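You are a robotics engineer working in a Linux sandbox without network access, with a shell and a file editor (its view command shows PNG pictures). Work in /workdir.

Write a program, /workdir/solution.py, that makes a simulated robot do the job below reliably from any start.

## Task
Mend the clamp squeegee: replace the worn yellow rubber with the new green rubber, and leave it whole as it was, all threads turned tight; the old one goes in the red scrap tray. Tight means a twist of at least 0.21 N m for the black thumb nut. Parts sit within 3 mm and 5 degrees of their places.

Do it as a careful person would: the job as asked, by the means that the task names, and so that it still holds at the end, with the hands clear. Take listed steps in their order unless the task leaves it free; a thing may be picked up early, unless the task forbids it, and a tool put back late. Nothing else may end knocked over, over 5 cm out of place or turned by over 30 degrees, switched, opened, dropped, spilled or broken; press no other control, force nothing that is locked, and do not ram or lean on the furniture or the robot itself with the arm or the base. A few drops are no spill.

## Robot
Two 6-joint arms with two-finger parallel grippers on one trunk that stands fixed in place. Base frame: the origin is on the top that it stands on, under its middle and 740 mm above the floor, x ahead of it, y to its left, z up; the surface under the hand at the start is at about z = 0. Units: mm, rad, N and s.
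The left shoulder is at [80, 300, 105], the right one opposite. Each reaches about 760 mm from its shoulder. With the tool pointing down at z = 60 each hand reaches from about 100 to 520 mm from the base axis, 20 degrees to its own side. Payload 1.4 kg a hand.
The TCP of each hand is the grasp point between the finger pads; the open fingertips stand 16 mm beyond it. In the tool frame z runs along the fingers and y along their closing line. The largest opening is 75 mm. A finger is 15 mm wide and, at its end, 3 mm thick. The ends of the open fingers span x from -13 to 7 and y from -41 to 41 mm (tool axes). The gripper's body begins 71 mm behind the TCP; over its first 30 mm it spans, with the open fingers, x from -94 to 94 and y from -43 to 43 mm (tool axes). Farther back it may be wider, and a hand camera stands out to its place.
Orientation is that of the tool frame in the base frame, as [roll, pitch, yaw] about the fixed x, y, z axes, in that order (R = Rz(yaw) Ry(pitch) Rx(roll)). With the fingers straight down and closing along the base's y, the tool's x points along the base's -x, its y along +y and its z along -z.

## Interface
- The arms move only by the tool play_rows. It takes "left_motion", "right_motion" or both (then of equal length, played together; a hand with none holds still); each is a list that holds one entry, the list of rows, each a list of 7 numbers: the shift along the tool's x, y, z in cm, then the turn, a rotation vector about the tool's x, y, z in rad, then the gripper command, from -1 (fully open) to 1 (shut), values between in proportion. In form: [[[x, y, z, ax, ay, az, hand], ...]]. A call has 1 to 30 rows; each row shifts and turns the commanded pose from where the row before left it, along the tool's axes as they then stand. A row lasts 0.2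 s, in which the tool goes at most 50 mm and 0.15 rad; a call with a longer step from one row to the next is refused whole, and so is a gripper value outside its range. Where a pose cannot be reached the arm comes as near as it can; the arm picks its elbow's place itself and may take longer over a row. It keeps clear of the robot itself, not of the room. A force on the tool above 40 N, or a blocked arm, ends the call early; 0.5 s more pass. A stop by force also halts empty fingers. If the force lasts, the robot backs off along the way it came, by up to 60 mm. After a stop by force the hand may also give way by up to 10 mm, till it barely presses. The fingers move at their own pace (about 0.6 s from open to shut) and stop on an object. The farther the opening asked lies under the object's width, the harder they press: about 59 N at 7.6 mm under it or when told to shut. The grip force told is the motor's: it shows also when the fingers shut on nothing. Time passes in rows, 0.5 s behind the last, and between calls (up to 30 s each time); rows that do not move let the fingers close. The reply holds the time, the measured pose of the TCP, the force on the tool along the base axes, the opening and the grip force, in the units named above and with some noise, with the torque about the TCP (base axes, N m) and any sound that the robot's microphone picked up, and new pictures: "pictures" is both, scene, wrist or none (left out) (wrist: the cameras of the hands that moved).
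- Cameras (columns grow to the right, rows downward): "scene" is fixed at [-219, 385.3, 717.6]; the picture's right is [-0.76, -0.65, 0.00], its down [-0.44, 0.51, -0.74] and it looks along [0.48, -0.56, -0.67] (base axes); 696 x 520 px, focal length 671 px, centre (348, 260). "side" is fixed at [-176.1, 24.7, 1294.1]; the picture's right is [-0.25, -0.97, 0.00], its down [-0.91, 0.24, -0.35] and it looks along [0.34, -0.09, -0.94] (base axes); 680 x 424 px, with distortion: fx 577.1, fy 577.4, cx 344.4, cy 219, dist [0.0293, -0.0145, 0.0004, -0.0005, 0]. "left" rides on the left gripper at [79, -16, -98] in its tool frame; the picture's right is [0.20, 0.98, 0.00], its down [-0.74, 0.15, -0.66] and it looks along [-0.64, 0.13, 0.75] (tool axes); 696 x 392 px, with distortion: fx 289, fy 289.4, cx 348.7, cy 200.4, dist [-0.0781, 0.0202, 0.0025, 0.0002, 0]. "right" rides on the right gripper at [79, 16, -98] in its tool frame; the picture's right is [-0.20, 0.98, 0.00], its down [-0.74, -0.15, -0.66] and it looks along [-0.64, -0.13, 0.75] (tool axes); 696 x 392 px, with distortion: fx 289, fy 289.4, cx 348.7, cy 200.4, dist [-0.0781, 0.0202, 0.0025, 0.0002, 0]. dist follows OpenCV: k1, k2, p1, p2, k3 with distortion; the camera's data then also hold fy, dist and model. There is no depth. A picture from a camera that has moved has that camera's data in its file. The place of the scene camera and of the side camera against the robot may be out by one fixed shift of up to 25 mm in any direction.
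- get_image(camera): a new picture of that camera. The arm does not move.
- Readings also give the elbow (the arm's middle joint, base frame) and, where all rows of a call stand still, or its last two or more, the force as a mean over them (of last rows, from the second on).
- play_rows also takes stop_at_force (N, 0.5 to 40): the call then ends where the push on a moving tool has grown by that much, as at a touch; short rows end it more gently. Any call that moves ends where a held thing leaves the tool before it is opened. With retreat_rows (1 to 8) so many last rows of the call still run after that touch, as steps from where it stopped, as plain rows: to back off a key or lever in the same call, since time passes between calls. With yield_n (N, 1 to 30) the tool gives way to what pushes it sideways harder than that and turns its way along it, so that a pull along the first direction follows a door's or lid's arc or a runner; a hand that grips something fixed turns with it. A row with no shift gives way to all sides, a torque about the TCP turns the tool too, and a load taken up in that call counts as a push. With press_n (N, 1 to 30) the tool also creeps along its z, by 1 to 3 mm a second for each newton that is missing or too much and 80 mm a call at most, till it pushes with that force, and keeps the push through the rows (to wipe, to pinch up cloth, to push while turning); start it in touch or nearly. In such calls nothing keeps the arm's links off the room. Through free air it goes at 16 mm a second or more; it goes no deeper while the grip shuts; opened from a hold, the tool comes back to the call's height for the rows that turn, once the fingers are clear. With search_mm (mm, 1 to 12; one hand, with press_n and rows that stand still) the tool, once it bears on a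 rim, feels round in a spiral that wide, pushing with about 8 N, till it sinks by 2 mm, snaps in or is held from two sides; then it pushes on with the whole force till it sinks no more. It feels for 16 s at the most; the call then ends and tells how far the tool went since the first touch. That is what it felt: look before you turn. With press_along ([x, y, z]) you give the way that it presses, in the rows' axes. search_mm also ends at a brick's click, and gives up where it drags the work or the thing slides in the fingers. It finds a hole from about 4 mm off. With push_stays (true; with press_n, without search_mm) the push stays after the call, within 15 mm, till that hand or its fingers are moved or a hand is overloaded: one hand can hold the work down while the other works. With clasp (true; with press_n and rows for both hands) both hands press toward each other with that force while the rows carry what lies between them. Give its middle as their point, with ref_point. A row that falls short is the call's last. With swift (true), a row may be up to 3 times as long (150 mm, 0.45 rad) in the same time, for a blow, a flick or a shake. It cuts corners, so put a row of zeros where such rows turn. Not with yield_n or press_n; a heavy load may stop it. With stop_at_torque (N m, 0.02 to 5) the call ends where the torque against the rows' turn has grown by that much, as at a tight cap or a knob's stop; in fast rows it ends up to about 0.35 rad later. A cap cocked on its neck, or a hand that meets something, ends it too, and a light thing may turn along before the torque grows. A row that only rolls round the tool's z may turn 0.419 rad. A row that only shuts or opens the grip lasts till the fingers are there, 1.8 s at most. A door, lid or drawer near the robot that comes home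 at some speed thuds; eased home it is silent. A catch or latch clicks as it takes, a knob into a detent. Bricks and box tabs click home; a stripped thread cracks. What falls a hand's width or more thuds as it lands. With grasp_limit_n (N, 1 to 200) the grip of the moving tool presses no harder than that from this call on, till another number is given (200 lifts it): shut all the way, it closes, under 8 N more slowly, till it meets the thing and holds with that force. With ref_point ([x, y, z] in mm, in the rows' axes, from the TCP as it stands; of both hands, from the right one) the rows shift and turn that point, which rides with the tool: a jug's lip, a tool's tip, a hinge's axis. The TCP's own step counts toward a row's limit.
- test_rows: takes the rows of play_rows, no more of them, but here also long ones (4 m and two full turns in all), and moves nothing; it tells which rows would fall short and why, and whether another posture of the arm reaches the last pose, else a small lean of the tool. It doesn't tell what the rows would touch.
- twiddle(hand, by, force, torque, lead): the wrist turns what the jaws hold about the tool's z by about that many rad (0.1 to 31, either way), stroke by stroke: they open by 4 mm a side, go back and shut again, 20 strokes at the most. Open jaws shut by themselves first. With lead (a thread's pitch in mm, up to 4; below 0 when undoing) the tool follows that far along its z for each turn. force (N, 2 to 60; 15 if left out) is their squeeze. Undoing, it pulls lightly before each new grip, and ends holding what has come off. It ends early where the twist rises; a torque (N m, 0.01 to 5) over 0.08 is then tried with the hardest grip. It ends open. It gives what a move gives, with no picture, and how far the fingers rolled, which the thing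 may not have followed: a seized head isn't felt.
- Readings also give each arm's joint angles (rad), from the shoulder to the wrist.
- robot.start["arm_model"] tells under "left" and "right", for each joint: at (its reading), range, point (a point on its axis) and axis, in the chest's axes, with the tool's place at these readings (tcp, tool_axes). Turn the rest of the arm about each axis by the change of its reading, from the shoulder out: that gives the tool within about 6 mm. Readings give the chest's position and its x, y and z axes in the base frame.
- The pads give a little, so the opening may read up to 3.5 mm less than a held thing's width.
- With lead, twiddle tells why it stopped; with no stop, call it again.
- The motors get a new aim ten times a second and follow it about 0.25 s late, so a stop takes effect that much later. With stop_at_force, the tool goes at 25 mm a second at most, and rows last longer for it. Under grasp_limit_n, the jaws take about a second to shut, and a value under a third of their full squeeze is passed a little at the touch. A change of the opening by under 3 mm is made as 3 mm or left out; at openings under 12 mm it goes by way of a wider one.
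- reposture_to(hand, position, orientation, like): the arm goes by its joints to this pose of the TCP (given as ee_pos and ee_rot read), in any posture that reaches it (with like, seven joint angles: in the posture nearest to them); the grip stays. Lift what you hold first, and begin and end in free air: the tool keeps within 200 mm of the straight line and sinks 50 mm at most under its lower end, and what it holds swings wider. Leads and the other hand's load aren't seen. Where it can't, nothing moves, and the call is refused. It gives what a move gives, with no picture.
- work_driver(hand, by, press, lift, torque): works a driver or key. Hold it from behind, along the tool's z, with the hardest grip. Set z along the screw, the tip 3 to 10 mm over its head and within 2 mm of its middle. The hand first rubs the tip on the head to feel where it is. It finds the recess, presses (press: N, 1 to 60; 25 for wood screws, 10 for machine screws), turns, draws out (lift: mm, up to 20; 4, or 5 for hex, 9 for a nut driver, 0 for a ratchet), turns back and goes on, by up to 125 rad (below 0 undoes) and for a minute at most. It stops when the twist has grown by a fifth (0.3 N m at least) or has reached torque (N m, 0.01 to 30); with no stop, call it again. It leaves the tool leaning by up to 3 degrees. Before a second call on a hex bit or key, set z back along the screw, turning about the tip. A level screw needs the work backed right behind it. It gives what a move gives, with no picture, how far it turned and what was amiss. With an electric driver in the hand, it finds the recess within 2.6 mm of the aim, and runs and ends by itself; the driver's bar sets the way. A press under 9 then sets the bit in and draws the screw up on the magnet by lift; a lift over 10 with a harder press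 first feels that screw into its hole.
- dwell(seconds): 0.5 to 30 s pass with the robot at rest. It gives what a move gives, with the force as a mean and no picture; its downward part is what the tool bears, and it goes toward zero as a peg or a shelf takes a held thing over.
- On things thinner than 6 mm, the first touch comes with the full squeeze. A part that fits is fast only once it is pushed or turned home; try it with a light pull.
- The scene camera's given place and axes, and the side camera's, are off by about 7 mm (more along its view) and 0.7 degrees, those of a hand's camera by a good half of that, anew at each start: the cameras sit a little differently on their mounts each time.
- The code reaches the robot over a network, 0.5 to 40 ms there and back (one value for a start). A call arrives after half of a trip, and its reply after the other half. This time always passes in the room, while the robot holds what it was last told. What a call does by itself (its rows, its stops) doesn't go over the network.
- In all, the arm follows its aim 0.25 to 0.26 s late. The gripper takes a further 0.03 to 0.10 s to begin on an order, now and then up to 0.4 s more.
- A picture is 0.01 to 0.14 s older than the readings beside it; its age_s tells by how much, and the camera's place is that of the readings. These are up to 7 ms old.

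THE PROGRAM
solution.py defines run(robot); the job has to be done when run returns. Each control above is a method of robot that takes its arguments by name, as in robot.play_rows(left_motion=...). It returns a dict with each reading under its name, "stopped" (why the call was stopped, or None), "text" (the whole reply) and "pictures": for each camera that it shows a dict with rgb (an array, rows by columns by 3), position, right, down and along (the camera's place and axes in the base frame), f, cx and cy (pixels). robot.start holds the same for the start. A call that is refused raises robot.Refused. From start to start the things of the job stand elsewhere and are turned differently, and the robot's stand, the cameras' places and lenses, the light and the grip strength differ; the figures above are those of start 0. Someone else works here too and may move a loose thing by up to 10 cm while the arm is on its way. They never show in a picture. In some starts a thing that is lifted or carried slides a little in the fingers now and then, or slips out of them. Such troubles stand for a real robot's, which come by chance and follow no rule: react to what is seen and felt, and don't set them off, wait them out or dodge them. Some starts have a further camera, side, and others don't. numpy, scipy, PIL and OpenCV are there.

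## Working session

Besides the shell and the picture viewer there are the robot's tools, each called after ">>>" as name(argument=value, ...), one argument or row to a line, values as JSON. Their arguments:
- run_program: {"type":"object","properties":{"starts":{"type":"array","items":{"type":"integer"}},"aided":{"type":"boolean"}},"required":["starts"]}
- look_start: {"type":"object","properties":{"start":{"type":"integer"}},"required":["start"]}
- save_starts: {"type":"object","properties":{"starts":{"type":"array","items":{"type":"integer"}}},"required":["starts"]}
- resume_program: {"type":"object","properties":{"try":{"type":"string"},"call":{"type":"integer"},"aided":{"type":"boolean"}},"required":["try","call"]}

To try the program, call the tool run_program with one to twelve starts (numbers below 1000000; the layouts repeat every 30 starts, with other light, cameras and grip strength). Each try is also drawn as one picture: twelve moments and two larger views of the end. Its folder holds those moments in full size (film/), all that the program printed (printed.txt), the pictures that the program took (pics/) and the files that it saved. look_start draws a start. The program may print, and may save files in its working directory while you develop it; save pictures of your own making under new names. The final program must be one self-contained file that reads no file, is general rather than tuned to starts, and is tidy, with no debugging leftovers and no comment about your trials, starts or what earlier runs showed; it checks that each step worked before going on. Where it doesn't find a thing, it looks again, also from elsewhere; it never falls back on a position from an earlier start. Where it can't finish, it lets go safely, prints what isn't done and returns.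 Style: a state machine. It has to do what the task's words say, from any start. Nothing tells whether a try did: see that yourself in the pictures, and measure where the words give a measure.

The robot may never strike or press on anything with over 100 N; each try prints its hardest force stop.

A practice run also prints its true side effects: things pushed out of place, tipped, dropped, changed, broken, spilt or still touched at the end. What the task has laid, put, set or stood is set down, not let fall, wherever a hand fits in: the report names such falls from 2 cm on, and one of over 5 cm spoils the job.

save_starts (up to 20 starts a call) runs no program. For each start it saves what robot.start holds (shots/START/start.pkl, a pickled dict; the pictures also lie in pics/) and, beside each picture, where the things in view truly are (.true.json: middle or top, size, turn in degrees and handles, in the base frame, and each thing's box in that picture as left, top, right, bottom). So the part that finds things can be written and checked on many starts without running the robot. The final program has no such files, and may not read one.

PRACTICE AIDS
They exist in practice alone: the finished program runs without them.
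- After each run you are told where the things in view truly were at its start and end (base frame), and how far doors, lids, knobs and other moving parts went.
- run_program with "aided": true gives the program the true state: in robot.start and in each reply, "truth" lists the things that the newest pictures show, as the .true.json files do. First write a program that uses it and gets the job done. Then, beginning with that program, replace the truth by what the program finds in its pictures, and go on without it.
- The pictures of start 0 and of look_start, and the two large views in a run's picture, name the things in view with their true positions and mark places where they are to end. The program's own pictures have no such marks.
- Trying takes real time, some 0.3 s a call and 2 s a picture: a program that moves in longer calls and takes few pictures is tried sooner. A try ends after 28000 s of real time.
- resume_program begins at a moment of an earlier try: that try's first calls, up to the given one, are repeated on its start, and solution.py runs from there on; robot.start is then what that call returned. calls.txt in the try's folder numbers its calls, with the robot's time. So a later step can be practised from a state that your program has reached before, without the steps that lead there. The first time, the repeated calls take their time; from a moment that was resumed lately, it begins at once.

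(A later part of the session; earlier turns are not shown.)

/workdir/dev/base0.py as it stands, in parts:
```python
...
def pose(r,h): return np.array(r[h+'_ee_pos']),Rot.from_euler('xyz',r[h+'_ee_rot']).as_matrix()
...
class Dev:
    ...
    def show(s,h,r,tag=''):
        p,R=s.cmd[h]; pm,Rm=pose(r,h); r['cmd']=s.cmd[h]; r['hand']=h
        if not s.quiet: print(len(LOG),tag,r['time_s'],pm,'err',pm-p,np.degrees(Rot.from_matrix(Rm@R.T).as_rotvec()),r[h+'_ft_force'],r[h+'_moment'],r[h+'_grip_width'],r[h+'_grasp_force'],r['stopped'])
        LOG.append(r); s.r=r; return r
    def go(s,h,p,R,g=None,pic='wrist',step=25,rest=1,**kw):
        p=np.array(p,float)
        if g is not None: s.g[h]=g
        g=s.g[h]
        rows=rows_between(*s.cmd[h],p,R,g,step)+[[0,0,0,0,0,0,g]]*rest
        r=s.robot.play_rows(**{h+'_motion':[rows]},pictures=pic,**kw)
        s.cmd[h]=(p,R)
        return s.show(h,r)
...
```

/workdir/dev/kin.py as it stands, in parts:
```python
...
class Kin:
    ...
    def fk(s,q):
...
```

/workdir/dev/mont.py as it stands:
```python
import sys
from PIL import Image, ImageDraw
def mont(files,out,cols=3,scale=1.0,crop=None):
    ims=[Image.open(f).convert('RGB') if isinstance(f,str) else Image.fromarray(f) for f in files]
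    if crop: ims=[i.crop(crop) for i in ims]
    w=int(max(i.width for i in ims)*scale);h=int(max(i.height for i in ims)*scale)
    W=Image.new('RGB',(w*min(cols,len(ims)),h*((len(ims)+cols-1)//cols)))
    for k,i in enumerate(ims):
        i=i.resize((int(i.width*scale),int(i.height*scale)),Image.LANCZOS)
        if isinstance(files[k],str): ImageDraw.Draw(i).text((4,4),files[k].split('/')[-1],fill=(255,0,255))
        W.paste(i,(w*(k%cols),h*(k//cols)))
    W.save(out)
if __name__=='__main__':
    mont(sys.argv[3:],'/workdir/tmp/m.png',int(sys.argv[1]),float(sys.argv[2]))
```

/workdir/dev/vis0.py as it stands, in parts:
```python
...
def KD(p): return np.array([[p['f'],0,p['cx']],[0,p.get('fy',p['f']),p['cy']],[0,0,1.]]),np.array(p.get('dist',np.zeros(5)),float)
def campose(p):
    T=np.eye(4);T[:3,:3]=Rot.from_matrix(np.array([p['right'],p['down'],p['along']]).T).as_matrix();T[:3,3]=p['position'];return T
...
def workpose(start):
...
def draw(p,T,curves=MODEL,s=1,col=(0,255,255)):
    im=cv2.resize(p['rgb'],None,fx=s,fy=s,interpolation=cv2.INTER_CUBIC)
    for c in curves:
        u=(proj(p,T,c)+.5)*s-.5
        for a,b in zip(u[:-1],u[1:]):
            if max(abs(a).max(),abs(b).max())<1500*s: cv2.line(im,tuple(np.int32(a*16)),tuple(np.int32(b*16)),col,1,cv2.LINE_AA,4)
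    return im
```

View /workdir/tmp/m.png

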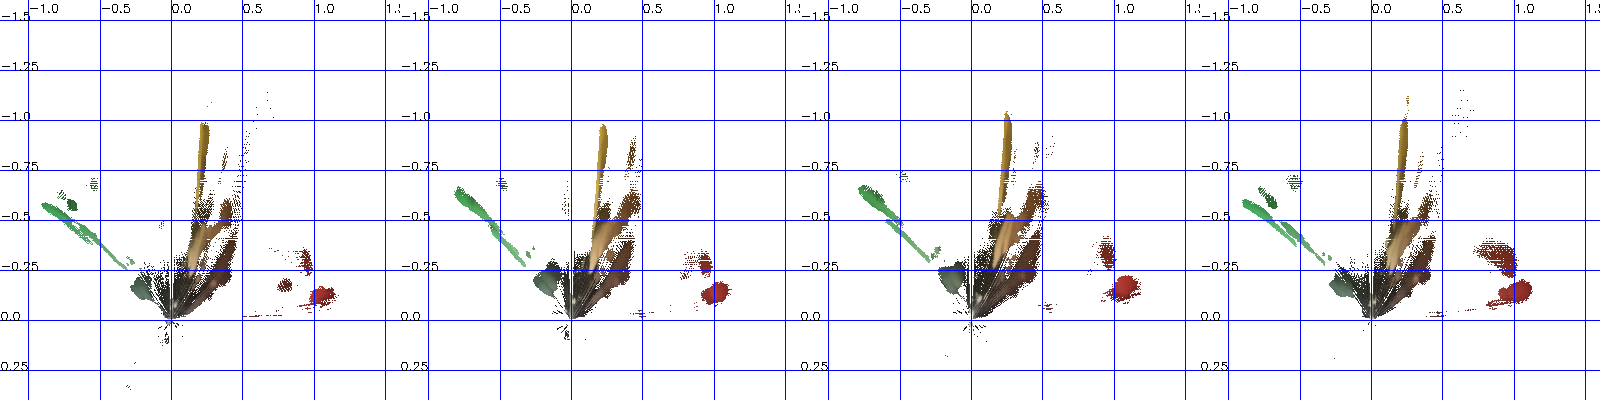

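```bash
cd /workdir/dev && cat > vis1.py <<'E'
from vis0 import *
from scipy.spatial import ConvexHull
def inv(T):
    I=np.eye(4);I[:3,:3]=T[:3,:3].T;I[:3,3]=-T[:3,:3].T@T[:3,3];return I
def ap(T,X): return X@T[:3,:3].T+T[:3,3]
def tw(x):
    T=np.eye(4);T[:3,:3]=cv2.Rodrigues(np.asarray(x[3:6],float))[0];T[:3,3]=x[:3];return T
def untw(T): return np.r_[T[:3,3],Rot.from_matrix(T[:3,:3]).as_rotvec()]
def ramp(x,a,b): return np.clip((x-a)/(b-a),0,1)
def kind(c,name,lvl=160.):
    g=c[...,1]+4;a=np.log((c[...,0]+4)/g);b=np.log((c[...,2]+4)/g);v=g/lvl
    if name=='any': return np.ones_like(g)
    if name[0]=='~': return 1-kind(c,name[1:],lvl)
    if '|' in name: return np.max([kind(c,n,lvl) for n in name.split('|')],0)
    if name=='wood': return ramp(a,.02,.08)*ramp(a+.45*b,.14,.07)*ramp(b,-.12,-.2)*ramp(b,-.8,-.62)*ramp(v,.35,.55)
    if name=='mat': return ramp(a,.02,-.06)*ramp(a,-.45,-.3)
    if name=='green': return ramp(a,-.18,-.3)*ramp(a+b,-.42,-.56)
    if name=='red': return ramp(a,.5,.7)*ramp(b,-.6,-.45)
    if name=='yellow': return ramp(b,-.48,-.62)*ramp(a,.42,.32)*ramp(a,0,.1)*ramp(v,.35,.5)
    if name=='brown': return ramp(a+.45*b,.04,.1)*ramp(a,.7,.55)*ramp(v,.85,.65)
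    if name=='black': return ramp(v,.62,.42)*ramp(a+.45*b,.12,.06)*ramp(a,-.2,-.1)
    if name=='metal': return ramp(b,-.24,-.12)*ramp(abs(a-.02),.16,.09)*ramp(v,.3,.45)
class View:
    def __init__(s,p,hide=None):
        s.p=p;s.rgb=p['rgb'].astype(np.float32);s.K,s.D=KD(p);s.pose=campose(p);s.h,s.w=s.rgb.shape[:2]
        s.hide=np.zeros((s.h,s.w),np.uint8) if hide is None else hide
    def pix(s,X):
        z=np.maximum(X[...,2],1e-3);x=np.clip(X[...,0]/z,-3,3);y=np.clip(X[...,1]/z,-3,3);D=s.D;K=s.K
        r2=x*x+y*y;k=1+D[0]*r2+D[1]*r2*r2
        return np.stack([K[0,0]*(x*k+2*D[2]*x*y+D[3]*(r2+2*x*x))+K[0,2],K[1,1]*(y*k+D[2]*(r2+2*y*y)+2*D[3]*x*y)+K[1,2]],-1)
    def at(s,uv,im=None,border=cv2.BORDER_REPLICATE):
        uv=uv.astype(np.float32);return cv2.remap(s.rgb if im is None else im,uv[...,0],uv[...,1],cv2.INTER_LINEAR,borderMode=border,borderValue=255)
class Shape:
    def __init__(s,V,inner,outer,name='',sig=.5):
        s.V=V=np.array(V,float);s.inner=inner;s.outer=outer;s.name=name;s.sig=sig
        s.flat=np.ptp(V[:,2])<1e-6
        if s.flat: s.E=np.c_[np.arange(len(V)),np.roll(np.arange(len(V)),-1)]
        else:
            H=ConvexHull(V);E=[];F=[]
            for f,(tri,nb) in enumerate(zip(H.simplices,H.neighbors)):
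                for k in range(3):
                    if nb[k]>f and abs(H.equations[f]-H.equations[nb[k]]).max()>1e-6: E.append(np.delete(tri,k));F.append((f,nb[k]))
            s.E=np.array(E);s.F=np.array(F);s.P=H.equations;s.PU=np.unique(np.round(s.P,6),axis=0)
        s.mid=V.mean(0)
    def outline(s,view,T,gap=4.):
        E=s.E
        if not s.flat:
            front=s.P[:,:3]@inv(T)[:3,3]+s.P[:,3]>0;E=E[front[s.F[:,0]]!=front[s.F[:,1]]]
        A,B=s.V[E[:,0]],s.V[E[:,1]];n=np.ceil(np.linalg.norm(B-A,axis=1)/.7).astype(int)
        i=np.repeat(np.arange(len(E)),n);t=(np.arange(n.sum())-np.repeat(np.cumsum(n)-n,n)+.5)/n[i]
        d=(B-A)[i];X=A[i]+t[:,None]*d
        u=view.pix(ap(T,X));du=view.pix(ap(T,X+d/n[i,None]))-u;ln=np.linalg.norm(du,axis=1)
        ok=(ap(T,X)[:,2]>20)&(u>3).all(1)&(u<[view.w-4,view.h-4]).all(1)&(ln>1e-6)
        X,u,du,ln=X[ok],u[ok],du[ok],ln[ok]
        gap=min(gap,max(ln.sum()/24,1))
        k=np.flatnonzero(np.diff(np.floor(np.cumsum(ln)/gap),prepend=0)>0)
        X,u,du,ln=X[k],u[k],du[k],ln[k]
        N=np.c_[-du[:,1],du[:,0]]/ln[:,None]
        out=u-view.pix(ap(T,X+.01*(s.mid-X)));N*=np.sign((N*out).sum(1))[:,None]
        return X,u,N
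    def blocks(s,eye,X,grow=1.):
        P=s.PU;a=P[:,:3]@eye+P[:,3]-grow;d=(X-eye)@P[:,:3].T
        t=-a/np.where(abs(d)<1e-9,1e-9,d)
        t0=np.where(d<0,t,0).max(1);t1=np.where(d>=0,t,9).min(1)
        return (t0<t1)&(t0<1)
def box(x0,x1,y0,y1,z0,z1,r=0):
    C=np.array([(x,y,z) for x in(x0+r,x1-r) for y in(y0+r,y1-r) for z in(z0+r,z1-r)],float)
    if not r: return C
    a=np.linspace(0,np.pi/2,5);S=np.unique(np.round([(np.cos(e)*np.cos(t),np.cos(e)*np.sin(t),np.sin(e)) for e in a for t in a],9),axis=0)
    return np.vstack([c+r*S*np.sign(c-C.mean(0)) for c in C])
def ring(x,y,z,r,n=24): a=np.arange(n)*2*np.pi/n;return np.c_[x+r*np.cos(a),y+r*np.sin(a),a*0+z]
def cyl(x,y,z0,z1,r): return np.vstack([ring(x,y,z0,r),ring(x,y,z1,r)])
def face(x0,x1,y0,y1,z): return [(x0,y0,z),(x1,y0,z),(x1,y1,z),(x0,y1,z)]
def edges(view,u,N,inner,outer,w):
    """offset along N of the best edge and its quality"""
    t=np.arange(-w-3,w+3.01,.5);Tn=np.c_[-N[:,1],N[:,0]]
    G=u[:,None]+t[None,:,None]*N[:,None]
    C=sum(view.at(G+k*Tn[:,None]) for k in(-1.2,0,1.2))/3
    hid=view.at(G,view.hide,cv2.BORDER_CONSTANT)>0
    Cs=ndi.uniform_filter1d(C,3,axis=1);ci=Cs[:,2:-10];co=Cs[:,10:-2]
    g=ndi.gaussian_filter1d(C,1.4,axis=1,order=1)*2;dc=co-ci;con=np.linalg.norm(dc,axis=2)+1e-6;dc/=con[...,None]
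    g0,gm,gp=[(g[:,6+k:g.shape[1]-6+k]*dc).sum(2) for k in(0,-1,1)]
    tt=t[6:-6]
    q=kind(ci,inner)*kind(co,outer)*(g0>=gm)*(g0>gp)*ramp(g0,1.5,6)*~(hid[:,:-12]|hid[:,12:]|hid[:,6:-6])
    k=np.argmax(q*np.sqrt(np.maximum(g0,0))*(1-.4*(tt/w)**2),1);i=np.arange(len(u))
    sub=.25*(gp-gm)[i,k]/np.maximum((2*g0-gm-gp)[i,k],1e-6)
    return tt[k]+np.clip(sub,-.25,.25),q[i,k]
def measure(view,T,shapes,solids,w):
    eye=inv(T)[:3,3];out=[]
    for j,s in enumerate(shapes):
        X,u,N=s.outline(view,T)
        if not len(X): continue
        ok=np.ones(len(X),bool)
        for o in solids:
            if o.name!=s.name.split('.')[0]: ok&=~o.blocks(eye,X,.3)
        X,u,N=X[ok],u[ok],N[ok]
        if not len(X): continue
        off,q=edges(view,u,N,s.inner,s.outer,w);k=q>.2
        out.append((X[k],(u+off[:,None]*N)[k],N[k],q[k]/s.sig**2,np.full(k.sum(),j)))
    return [np.concatenate(c) for c in zip(*out)]
def fitcam(view,C0,shapes,solids,ws=(40,25,15,8,4,3),sig=np.array([8,8,8,.06,.06,.06])):
    x=np.zeros(6)
    for w in ws:
        M=X,U,N,q,J0=measure(view,inv(C0@tw(x)),shapes,solids,w)
        f=lambda x:((view.pix(ap(inv(C0@tw(x)),X))-U)*N).sum(1)
        for c in (w/2,w/4,w/6,w/6):
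            r=f(x);J=np.array([(f(x+e*sig*1e-3)-r)/1e-3 for e in np.eye(6)]).T
            W=q/(1+(r/max(c,.6))**2)**2
            H=(J.T*W)@J*.1+np.eye(6);x=x-np.linalg.solve(H,(J.T*W)@r*.1+x/sig)*sig
    return C0@tw(x),M,f(x),np.linalg.inv(H)*np.outer(sig,sig)
def show(view,T,shapes,M,r,s=1):
    im=cv2.resize(view.p['rgb'],None,fx=s,fy=s,interpolation=cv2.INTER_CUBIC)
    for sh in shapes:
        for u in sh.outline(view,T)[1]: cv2.circle(im,tuple(np.int32((u+.5)*s)),0,(0,255,255))
    for u,e in zip(M[1],r): cv2.circle(im,tuple(np.int32((u+.5)*s)),1,(0,0,255) if abs(e)<1 else (255,0,255),-1)
    return im
def handmask(L,h):
    A=np.array([r['pictures'][h]['rgb'][...,1] for r in L if h in r['pictures'] and r[h+'_grip_width']>70])
    m=(np.percentile(A,85,axis=0)<112).astype(np.uint8);m=cv2.morphologyEx(m,cv2.MORPH_OPEN,np.ones((3,3)))
    return cv2.dilate(cv2.morphologyEx(m,cv2.MORPH_CLOSE,np.ones((41,41))),np.ones((5,5)))*255
def model(P={}):
    g=lambda k,v:P.get(k,v)
    S=[Shape(face(-160,120,-370,370,9),'wood','mat','board'),Shape(box(-35,15,-100,100,17,26),'yellow','~yellow','yellow'),
       Shape(face(-14,14,-100,100,38),'metal','any','bar.top'),Shape(box(-145,105,-325,-215,9,31,3),'red','~red','tray',1),
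       Shape(box(-120,80,300,350,17,26),'green','~green','green'),Shape(box(54,90,-100,100,10,46,6),'brown','~brown','grip',5)]
    for y in(-60,60): S+=[Shape(cyl(0,y,38,54,13.8),'black','~black',f'nut{y}',1),Shape(ring(0,y,54,3.2),'any','black',f'nut{y}.hole')]
    return S,[Shape(box(-14,14,-100,100,26,38),'','','bar')]+[s for s in S if not s.flat]
E
python3 - <<'E'
from vis1 import *
import time
S,O=model();ims=[]
for s in (0,11):
    L=pickle.load(open(f'../runs/003_start{s}/log.pkl','rb'));W=workpose(s);hm=handmask(L,'right')
    for i in (20,25):
        v=View(L[i]['pictures']['right'],hm);t=time.time();C,M,r,cov=fitcam(v,inv(W)@v.pose,S,O)
        e=untw(inv(inv(W)@v.pose)@C);sd=np.sqrt(np.diag(cov))
        print(s,i,time.time()-t,e[:3],np.degrees(e[3:]),np.median(abs(r)),sd[:3],np.degrees(sd[3:]));ims.append(show(v,inv(C),S,M,r,1.4))
mont(ims,'../tmp/m.png',2)
E
```

```text
0 20 0.13654303550720215 [-6.92 -1.57  1.3 ] [-0.54  1.54 -1.3 ] 0.1658607051090375 [0.36 0.43 0.18] [0.1  0.07 0.06]
0 25 0.1264665126800537 [-7.31 -0.96  1.42] [-0.35  1.44 -1.44] 0.15566949503898214 [0.38 0.32 0.26] [0.07 0.11 0.09]
11 20 0.12738490104675293 [-14.66   2.63  -0.6 ] [ 4.18  1.71 -1.41] 0.16584595873338204 [0.36 0.5  0.21] [0.11 0.06 0.04]
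11 25 0.12158536911010742 [-11.62   4.35   3.75] [4.09 3.7  0.1 ] 0.3367822524412615 [0.38 0.46 0.33] [0.09 0.11 0.09]
```

View /workdir/tmp/m.png

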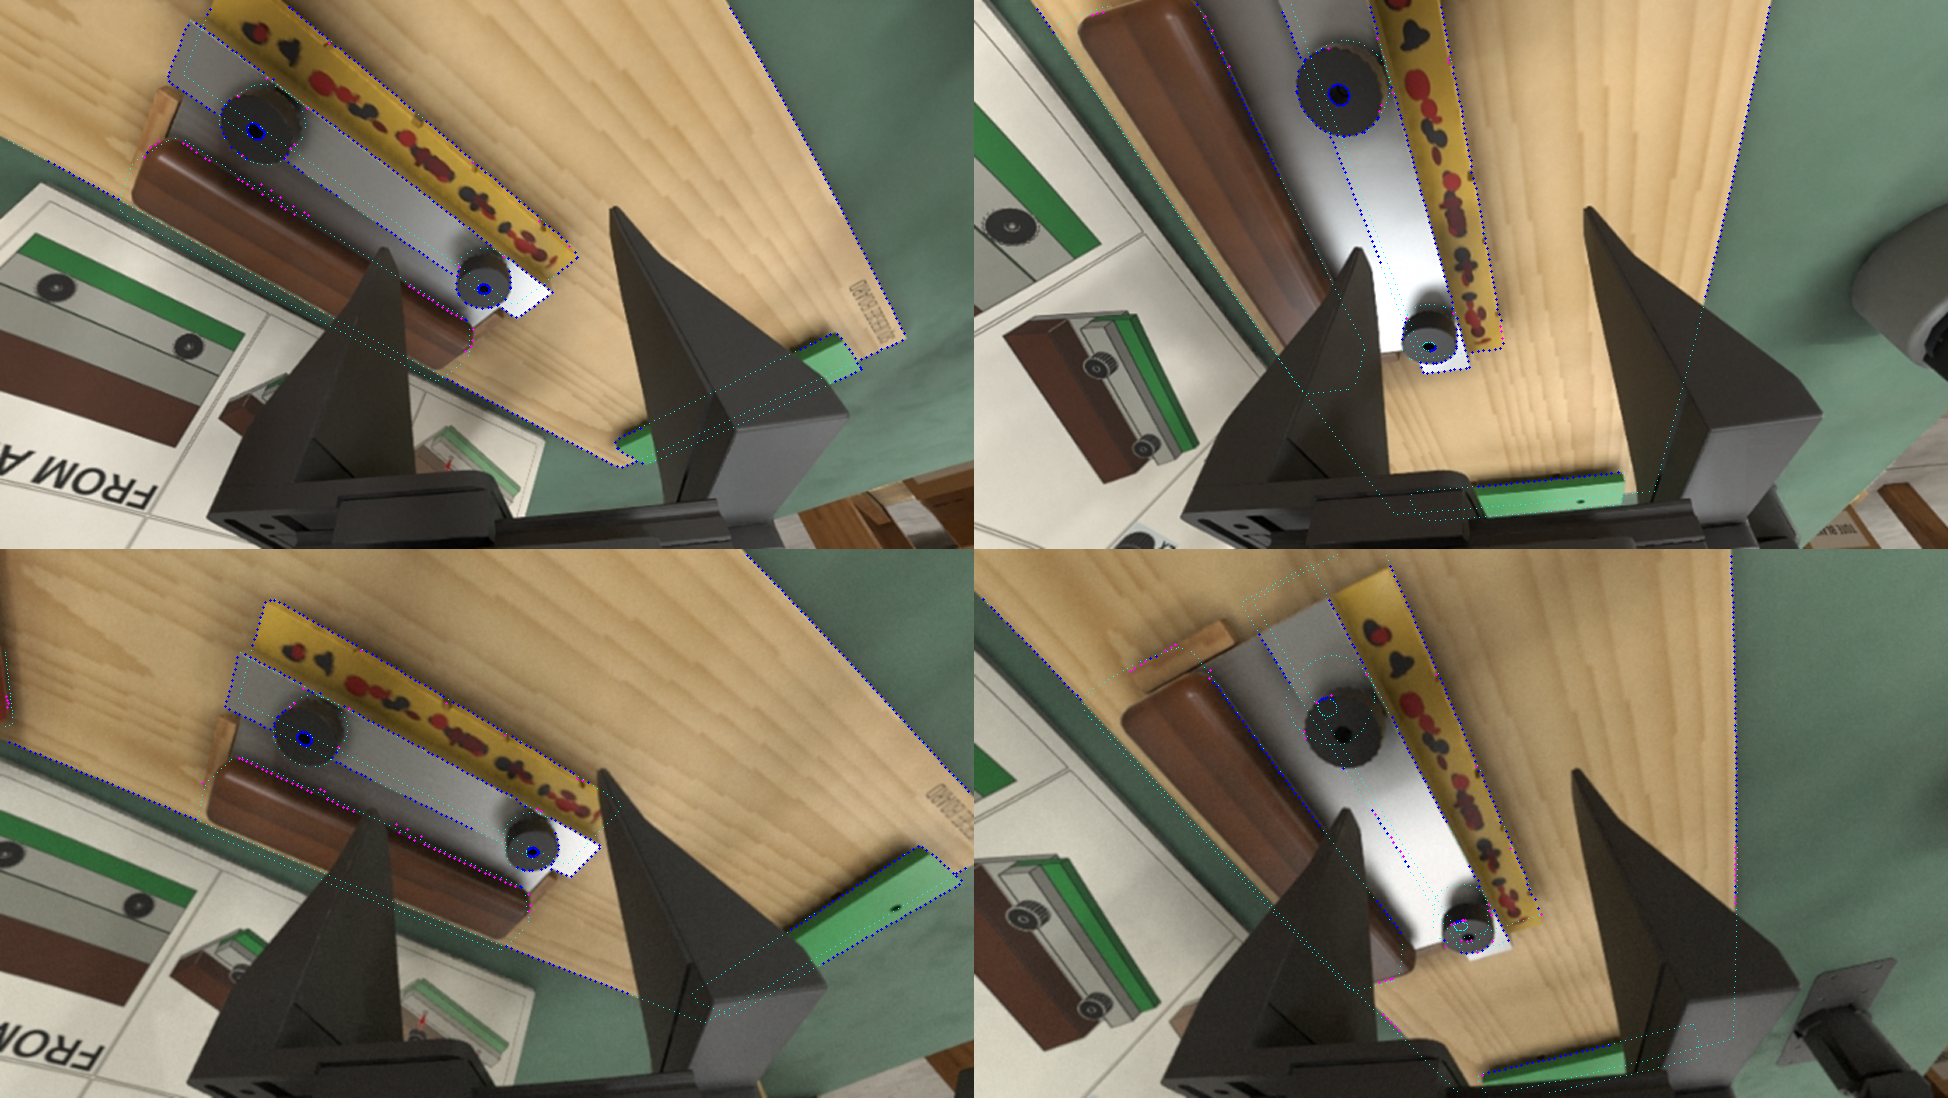

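```bash
cd /workdir/dev && cat > an1.py <<'E'
from vis1 import *
from kin import Kin
S,O=model();OUT={}
for s in (0,1,2,11):
    L=pickle.load(open(f'../runs/003_start{s}/log.pkl','rb'));W=workpose(s);hm=handmask(L,'right')
    v=View(L[20]['pictures']['right'],hm);C,M,r,cov=fitcam(v,inv(W)@v.pose,S,O);E=inv(inv(W)@v.pose)@C
    OUT[s]=[]
    for i,rr in enumerate(L):
        if 'right' not in rr['pictures'] or rr['right_grip_width']<70: continue
        v=View(rr['pictures']['right'],hm);C,M,r,cov=fitcam(v,inv(W)@v.pose@E,S,O,ws=(25,25,15,8,4,3))
        OUT[s].append(dict(i=i,C=C,cov=cov,n=(abs(r)<1).sum(),med=np.median(abs(r)),frac=(abs(r)<1).mean(),pose=v.pose,q=np.array(rr['right_joint angles']),pos=rr['right_ee_pos'],rot=rr['right_ee_rot'],cmd=rr['cmd']))
pickle.dump(OUT,open('../tmp/poses.pkl','wb'))
E
python3 an1.py; cat > an2.py <<'E'
from vis1 import *
from kin import Kin
OUT=pickle.load(open('../tmp/poses.pkl','rb'))
def T4(p,R): T=np.eye(4);T[:3,:3]=R;T[:3,3]=p;return T
for s,D in OUT.items():
    st=pickle.load(open(f'../shots/{s}/start.pkl','rb'));k=Kin(st['arm_model']['right'],np.array([0,0,105.]));W=workpose(s)
    for d in D: d['T']=T4(d['pos'],Rot.from_euler('xyz',d['rot']).as_matrix());d['F']=T4(*k.fk(d['q'])[:2])
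    Mn=tw(np.mean([untw(inv(d['T'])@d['pose']) for d in D],0))
    print('start',s,'fk err',np.std([untw(inv(d['T'])@d['F'])*[1,1,1,57,57,57] for d in D],0))
    U=np.array([1,1,1,57.3,57.3,57.3])
    def res(x):
        R=[]
        for d in D:
            q=d['q'].copy();q[k.live]+=x[:6];r=np.hypot(d['pos'][0]-60,d['pos'][1]+300)-280
            q[1]+=x[15]*r/100;q[3]+=x[16]*r/100
            C=inv(W@tw([x[12],x[13],0,0,0,x[14]]))@T4(*k.fk(q)[:2])@inv(d['F'])@d['T']@tw(x[6:12])@Mn
            R.append(untw(inv(C@inv(Mn))@d['C']@inv(Mn))*U)
        return np.array(R)
    pr=np.r_[[.04]*6,4,4,4,.007,.007,.007,.3,.3,.001,.01,.01]
    r=least_squares(lambda x:np.r_[(res(x)/[.4,.4,.4,.12,.12,.12]).ravel(),x/pr],np.zeros(17),loss='cauchy',x_scale=pr,f_scale=2);x=r.x
    print(' joints',np.degrees(x[:6]),'mount',x[6:9],np.degrees(x[9:12]),'W',x[12:15],'flex',np.degrees(x[15:]))
    R=res(x);print(' mad',1.48*np.median(abs(R),0))
    if s in(0,):
        for d,e in zip(D,R): print(d['i'],d['n'],round(d['med'],2),e,np.array(d['pos']))
E
python3 an2.py
```

```text
start 0 fk err [0.22 0.24 0.22 0.05 0.06 0.06]
 joints [-0.18 -0.7   1.59 -1.23  0.01 -2.29] mount [ 0.93 -3.27 -2.79] [-0.23 -0.21 -0.05] W [ 0.05 -3.43  0.  ] flex [0.09 0.13]
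 mad [0.28 0.98 0.32 0.07 0.1  0.23]
1 384 0.17 [-0.87 -0.4   2.36  0.19 -0.33  0.34] [204.5 -76.   79.9]
18 415 0.16 [ 0.05  1.25  0.85  0.09 -0.17 -0.06] [ 251.7 -115.2  120. ]
19 358 0.24 [ 0.19  0.06 -0.06 -0.16  0.13 -0.26] [ 278.7 -140.3   91.2]
20 444 0.17 [ 0.3   0.13  0.87 -0.05 -0.05  0.11] [261.2 -88.1 110.9]
21 387 0.27 [ 0.34  0.68  0.05 -0.48 -0.12 -0.24] [ 294.  -107.5  122.1]
22 341 0.23 [ 0.16 -0.65  0.1   0.29 -0.15  0.1 ] [253.3 -86.6 123.7]
23 330 0.17 [ 1.59  1.34  0.03  0.18  0.08 -0.15] [ 245.1 -113.3  119.3]
24 343 0.32 [ 0.25  0.04  0.23  0.12 -0.17  0.29] [284.1 -93.4 129.3]
25 359 0.15 [ 0.42 -0.21  0.36 -0.11  0.06  0.05] [ 270.9 -123.9   90. ]
26 440 0.22 [-0.63  0.66 -0.04 -0.02  0.12 -0.33] [ 296.2 -115.1   94.7]
27 330 0.14 [ 0.31  0.41  0.66 -0.12  0.14 -0.03] [248.8 -89.9  97.5]
28 399 0.11 [-0.54  1.15  0.39 -0.04  0.03 -0.24] [ 256.4 -146.3   90.2]
29 414 0.39 [ 0.4   0.14 -0.27 -0.06  0.02 -0.28] [ 283.7 -153.   114.5]
30 468 0.15 [ 0.55 -0.18 -0.14  0.01  0.14  0.08] [283.8 -94.5 103.7]
31 396 0.14 [-0.58  0.46  0.58  0.05 -0.35 -0.05] [ 261.1 -166.6   91.7]
32 370 0.12 [-0.08  1.34 -0.14 -0.01  0.11 -0.34] [ 251.7 -154.4  103.4]
33 438 0.18 [ 0.1  -0.22 -0.19 -0.02 -0.06  0.01] [ 296.  -105.   105.5]
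34 376 0.33 [ 0.6   0.33 -0.13 -0.24  0.06 -0.24] [ 259.2 -163.6  102.4]
35 382 0.11 [ 0.56  0.2   0.32 -0.01 -0.07  0.04] [292.3 -95.5 121. ]
36 405 0.12 [ 0.02  0.73 -0.33 -0.05 -0.12 -0.23] [ 276.1 -195.1  109.3]
37 363 0.15 [-0.03  0.77 -0.84 -0.04  0.08 -0.24] [ 291.2 -165.5  120.6]
38 418 0.16 [-0.11  0.22  0.23  0.01 -0.29  0.21] [ 271.6 -162.9  124.4]
39 350 0.33 [-0.24  0.55  0.14 -0.08 -0.17 -0.2 ] [ 268.8 -173.1  122.6]
41 361 0.17 [ 0.13 -0.63  0.01 -0.01  0.1   0.17] [ 297.  -137.    92.9]
43 401 0.17 [-0.3   0.74 -0.21  0.01 -0.07 -0.18] [ 292.3 -135.9   95.8]
45 393 0.2 [-0.49  0.73  0.22  0.04  0.06 -0.15] [ 294.6 -133.3   92.9]
47 383 0.16 [ 0.11 -0.9  -0.18 -0.03  0.01  0.14] [ 292.9 -138.4   94.1]
49 404 0.17 [ 0.12 -0.39 -0.32 -0.05  0.05  0.04] [ 296.4 -135.4   98.2]
51 384 0.17 [-0.27 -0.67 -0.08 -0.01 -0.07  0.06] [ 295.  -136.2   92.8]
53 396 0.19 [-0.79  0.75  0.04 -0.02 -0.08 -0.2 ] [ 293.9 -134.9   93.8]
55 369 0.17 [-0.05 -0.76 -0.27  0.06  0.06  0.19] [ 296.4 -136.9   94. ]
56 361 0.16 [-0.04 -0.76 -0.26  0.06  0.06  0.19] [ 296.4 -136.9   94. ]
57 356 0.16 [-0.03 -0.79 -0.26  0.07  0.04  0.19] [ 296.5 -136.8   94.1]
58 364 0.14 [-0.1  -0.59 -0.25  0.01  0.02  0.14] [ 296.8 -137.    94.2]
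59 368 0.18 [-0.13 -0.59 -0.19  0.03  0.03  0.05] [ 298.1 -136.1   94.6]
60 367 0.17 [-0.11 -0.74 -0.1   0.03  0.03  0.05] [ 298.  -136.    94.7]
61 366 0.18 [-0.13 -0.74 -0.09  0.03  0.03  0.05] [ 298.  -136.    94.7]
62 373 0.18 [-0.12 -0.74 -0.09  0.03  0.03  0.05] [ 298.  -136.    94.7]
63 367 0.19 [-0.06 -1.1   0.01  0.03  0.03  0.15] [ 297.4 -135.2   94.8]
start 1 fk err [0.22 0.17 0.15 0.04 0.06 0.05]
 joints [ 1.6  -0.66  1.31 -1.64  2.4  -2.08] mount [-1.88  1.75 -5.42] [ 0.15 -0.31 -0.08] W [ 0.02 -0.07  0.02] flex [0.06 0.15]
 mad [0.32 0.69 0.26 0.05 0.09 0.2 ]
start 2 fk err [0.2  0.17 0.25 0.05 0.07 0.06]
 joints [ 0.44 -0.47  1.37 -1.17  1.61 -2.22] mount [ 0.86 -2.95  2.14] [-0.02  0.38 -0.04] W [ 0.05 -3.77  0.  ] flex [0.17 0.11]
 mad [0.41 0.84 0.3  0.06 0.1  0.23]
start 11 fk err [0.18 0.21 0.25 0.05 0.05 0.05]
 joints [-0.28 -0.29  1.69  2.46 -0.62 -2.58] mount [2.81 1.73 0.71] [-0.25  0.13 -0.09] W [-16.99  -0.1    0.  ] flex [-0.11  0.3 ]
 mad [0.23 0.92 0.48 0.09 0.1  0.22]
```

```bash
cd /workdir/dev && python3 - <<'E'
from vis1 import *
L=pickle.load(open(f'../runs/003_start1/log.pkl','rb'))
ims=[]
for i in (6,8):
    p=L[i]['pictures']['left'];print(L[i]['left_grip_width'])
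    im=cv2.resize(np.uint8(255*(p['rgb'][110:,60:600]/255.)**.6),None,fx=3,fy=3,interpolation=cv2.INTER_CUBIC)
    for x in range(100,600,50): cv2.line(im,((x-60)*3+1,0),((x-60)*3+1,8),(0,0,255));cv2.putText(im,str(x),((x-60)*3-10,22),0,.4,(0,0,255))
    for y in range(150,392,50): cv2.line(im,(0,(y-110)*3+1),(8,(y-110)*3+1),(0,0,255));cv2.putText(im,str(y),(10,(y-110)*3+4),0,.4,(0,0,255))
    ims.append(im)
mont(ims,'../tmp/m.png',1)
E
```

```text
75.0
38.0
```

View /workdir/tmp/m.png

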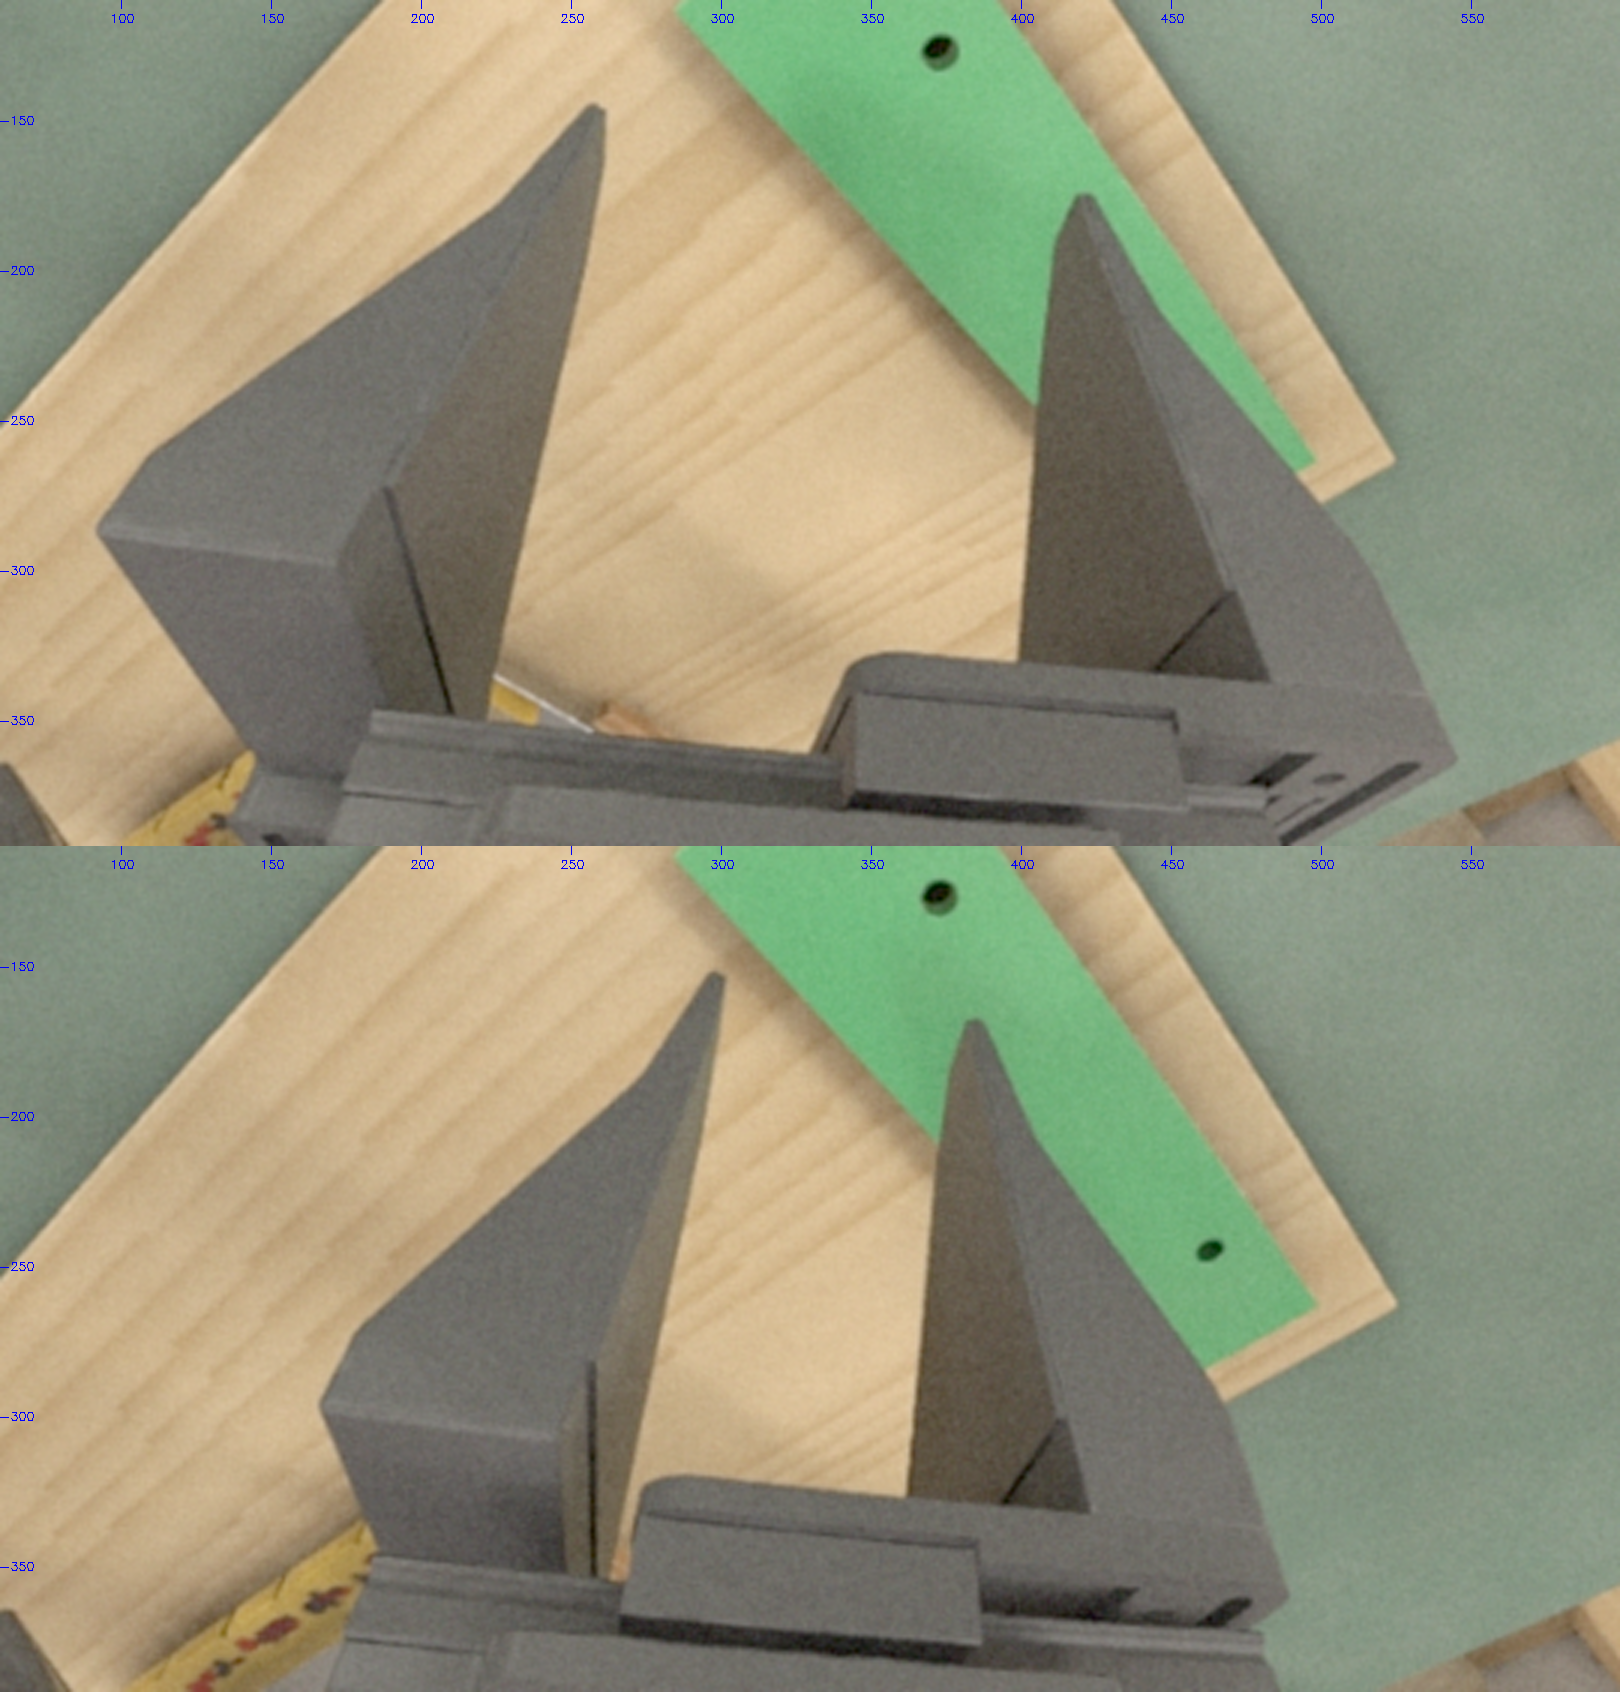

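```bash
cd /workdir/dev && cat > an3.py <<'E'
from vis1 import *
def T4(r,h): T=np.eye(4);T[:3,:3]=Rot.from_euler('xyz',r[h+'_ee_rot']).as_matrix();T[:3,3]=r[h+'_ee_pos'];return T
ST={s:pickle.load(open(f'../shots/{s}/start.pkl','rb')) for s in range(20)}
MN={h:tw(np.median([untw(inv(T4(r,h))@campose(r['pictures'][h])) for r in ST.values()],0)) for h in('left','right')}
for h in MN: print(h,untw(MN[h])*[1,1,1,57.3,57.3,57.3])
L=pickle.load(open(f'../runs/003_start1/log.pkl','rb'));v=View(L[6]['pictures']['left'])
obs={(75,-1):[(604,158),(605,110),(592,104),(497,207),(155,452),(98,528)],(38,-1):[(720,185),(724,131),(713,126),(640,232),(356,488),(321,560)],
     (75,1):[(1056,242),(1077,196),(1093,195),(1163,312),(1352,540),(1377,580)],(38,1):[(950,228),(967,175),(982,174),(1037,291),(1207,522),(1228,564)]}
def fing(P,w,sg): return (P+[0,w/2,0])*[1,sg,1]
def mount(h,m): return MN[h]@tw(m)
PR=np.array([2.5,2.5,2.5,.004,.004,.004])
def f(x):
    P=x[6:].reshape(-1,3);T=inv(mount('left',x[:6]))
    return np.r_[np.concatenate([(v.pix(ap(T,fing(P,*k)))-((np.array(o)-1)/3+[60,110])).ravel() for k,o in obs.items()]),x[:6]/PR,P[:2,1]*3]
x=least_squares(f,np.zeros(24),x_scale=np.r_[PR,np.ones(18)]).x;P=x[6:].reshape(-1,3);print(x[:6],P)
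T=inv(mount('left',x[:6]))
def onplane(uv,w,sg): return least_squares(lambda z:v.pix(ap(T,fing(np.array([z[0],0,z[1]]),w,sg)))-((np.array(uv)-1)/3+[60,110]),[0,0]).x
print('back',onplane((488,720),75,-1),onplane((1018,660),75,1),'pad front',onplane((385,488),75,-1),onplane((1232,592),75,1))
b=onplane((1018,660),75,1);P=np.vstack([[(b[0]*.8+P[0,0]*.2),0,(b[1]*.8+P[0,2]*.2)],P])
# data
D={}
for s in range(20):
    for h in MN: D[s,h]=[(View(ST[s]['pictures'][h]),ST[s][h+'_grip_width'])]
for s in (0,1,2,11):
    L=pickle.load(open(f'../runs/003_start{s}/log.pkl','rb'))
    for r in L[1:20]:
        for h in r['pictures']:
            if r[h+'_grip_width']>10: D[s,h].append((View(r['pictures'][h]),r[h+'_grip_width']))
CNT=[20,5,2,10,20,3]
SI=np.repeat(np.arange(6),CNT);STT=np.concatenate([(np.arange(n)+1)/(n+1) for n in CNT])
def samples(P): return P[SI]+STT[:,None]*(P[SI+1]-P[SI]),P[SI+1]-P[SI]
def meas(v,w,T,P,win):
    out=[]
    for sg in(-1,1):
        X,d=samples(P);u=v.pix(ap(T,fing(X,w,sg)));du=v.pix(ap(T,fing(X+.01*d,w,sg)))-u;N=np.c_[du[:,1],-du[:,0]]*sg/np.linalg.norm(du,axis=1)[:,None]
        off,q=edges(v,u,N,'black','~black',win);out.append((sg,u+off[:,None]*N,N,q))
    return out
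def resid(v,w,T,P,M): return np.concatenate([((v.pix(ap(T,fing(samples(P)[0],w,sg)))-U)*N).sum(1)*(q>.3) for sg,U,N,q in M])
Mo={k:np.zeros(6) for k in D}
for rnd,wins in enumerate(((20,12,6,3),(3,),(3,),(3,))):
    MS={}
    for k,V in D.items():
        for win in wins:
            MS[k]=M=[meas(v,w,inv(mount(k[1],Mo[k])),P,win) for v,w in V]
            g=lambda m,P=P:np.concatenate([resid(v,w,inv(mount(k[1],m)),P,mm) for (v,w),mm in zip(V,M)])
            for it in range(3):
                r=g(Mo[k]);J=np.array([(g(Mo[k]+e*PR*1e-3)-r)*1e3 for e in np.eye(6)]).T;W=1/(1+(r/(win/5))**2)**2/len(V)*2
                Mo[k]=Mo[k]-np.linalg.solve((J.T*W)@J+np.eye(6),(J.T*W)@r+Mo[k]/PR)*PR
    n=P.size;H=np.eye(n)*.05;G=np.zeros(n);allr=[]
    for k,V in D.items():
        M=MS[k];g=lambda m,P:np.concatenate([resid(v,w,inv(mount(k[1],m)),P,mm) for (v,w),mm in zip(V,M)])
        r=g(Mo[k],P);J=np.array([(g(Mo[k]+e*PR*1e-3,P)-r)*1e3 for e in np.eye(6)]).T;K=np.array([(g(Mo[k],P+1e-3*e.reshape(-1,3))-r)*1e3 for e in np.eye(n)]).T
        W=1/(1+(r/.6)**2)**2/len(V)*2;A=np.linalg.inv((J.T*W)@J+np.eye(6));B=(K.T*W)@J
        H+=(K.T*W)@K-B@A@B.T;G+=(K.T*W)@r-B@A@((J.T*W)@r+Mo[k]/PR);allr+=list(r[r!=0])
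    if rnd<3: P=P-np.linalg.solve(H,G).reshape(-1,3)
    print(np.median(np.abs(allr)))
print(P)
for h in MN:
    A=np.array([np.r_[MN[h][:3,:3]@Mo[s,h][:3],57.3*MN[h][:3,:3]@Mo[s,h][3:]] for s in range(20)]);print(h,A.mean(0),A.std(0),abs(A).max(0))
for s in(0,1,2,11): print(s,untw(mount('right',Mo[s,'right'])@inv(MN['right']))*[1,1,1,57.3,57.3,57.3])
pickle.dump((P,Mo,MN),open('../tmp/fing.pkl','wb'))
E
python3 an3.py
```

```text
left [  77.83  -16.01 -100.06  -34.37  -27.95   74.69]
right [ 78.21  16.18 -97.6  -29.54 -36.25  96.83]
[-1.63 -0.26 -0.22 -0.01  0.05  0.03] [[ -0.07  -1.12   5.56]
 [  8.96  -1.02   5.93]
 [ 12.55  -0.65   1.33]
 [  7.67   6.51 -16.92]
 [ -9.31  34.25 -42.6 ]
 [-11.09  36.06 -49.53]]
back [-39.47 -56.69] [-47.73 -41.81] pad front [ 22.75 -64.85] [  7.65 -59.93]
0.8932755105351138
0.4903693950068491
0.26975557221550006
0.15340860837259257
[[-42.43   1.01 -28.71]
 [ -6.41  -0.16  14.14]
 [  5.16   0.05  14.66]
 [  6.15   2.41  14.46]
 [  6.09   7.34 -12.71]
 [  5.69  23.3  -49.93]
 [-11.72  36.2  -47.81]]
left [ 0.31  0.4   1.12 -0.1   0.03 -0.  ] [2.38 3.   2.77 0.15 0.16 0.1 ] [4.73 6.16 6.3  0.34 0.33 0.25]
right [-0.43  0.74 -0.94  0.05  0.02  0.  ] [3.54 2.03 3.7  0.13 0.12 0.09] [6.55 4.97 8.77 0.3  0.22 0.22]
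0 [ 0.38 -3.11  0.21 -0.06 -0.14  0.1 ]
1 [-2.25  1.7  -2.54  0.18 -0.15 -0.03]
2 [ 0.46 -2.85  5.77  0.21  0.18  0.03]
11 [ 2.57  1.53  2.82 -0.04  0.1  -0.04]
```

```bash
cd /workdir/dev && sed -i 's/enumerate(((20,12,6,3),(3,),(3,),(3,)))/enumerate(((20,12,6,3),(8,3,),(6,3,),(3,),(3,),(3,),(3,),(3,)))/; s/if rnd<3:/if rnd<7:/; s/^# data/P=np.array([[-42,0,-29],[-6.4,0,15],[5.2,0,15],[6,2.5,15],[6,7.3,-12.7],[6,23,-50],[6,25,-58]])/' an3.py && python3 an3.py | tail -18 && python3 - <<'E'
from vis1 import *
P,Mo,MN=pickle.load(open('../tmp/fing.pkl','rb'))
L=pickle.load(open(f'../runs/003_start1/log.pkl','rb'));ims=[]
def fing(P,w,sg): return (P+[0,w/2,0])*[1,sg,1]
for i,h in((6,'left'),(8,'left'),(1,'right'),(3,'right')):
    p=L[i]['pictures'][h];w=L[i][h+'_grip_width']
    cur=[seg(a,b) for sg in(-1,1) for a,b in zip(fing(P,w,sg)[:-1],fing(P,w,sg)[1:])]+[seg((6,-70,-66),(6,70,-66))]
    ims.append(draw(p,MN[h]@tw(Mo[1,h]),cur,1.3))
mont(ims,'../tmp/m.png',2)
E
```

```text
0.13126652281992623
0.127179592987135
0.12478866693195935
0.12337525286609857
0.12190836702255478
[[-43.09   1.66 -27.35]
 [ -7.1   -0.19  13.56]
 [  4.59   0.32  15.41]
 [  5.75   2.74  14.96]
 [  5.95   7.5  -12.71]
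 [  6.12  25.   -54.99]
 [  5.37  25.53 -57.61]]
left [ 0.17  0.36  1.32 -0.05  0.02  0.02] [2.71 3.06 3.34 0.16 0.16 0.11] [4.84 6.22 8.54 0.34 0.37 0.27]
right [-0.16  0.7  -1.33  0.   -0.02 -0.02] [3.65 2.02 3.81 0.17 0.16 0.1 ] [6.51 4.74 9.31 0.35 0.33 0.25]
0 [ 0.58 -3.05 -0.17 -0.14 -0.12  0.07]
1 [-2.    1.82 -2.9   0.29 -0.33 -0.08]
2 [ 0.64 -2.76  5.49  0.13  0.2   0.02]
11 [ 2.79  1.62  2.44 -0.13  0.11 -0.08]
```

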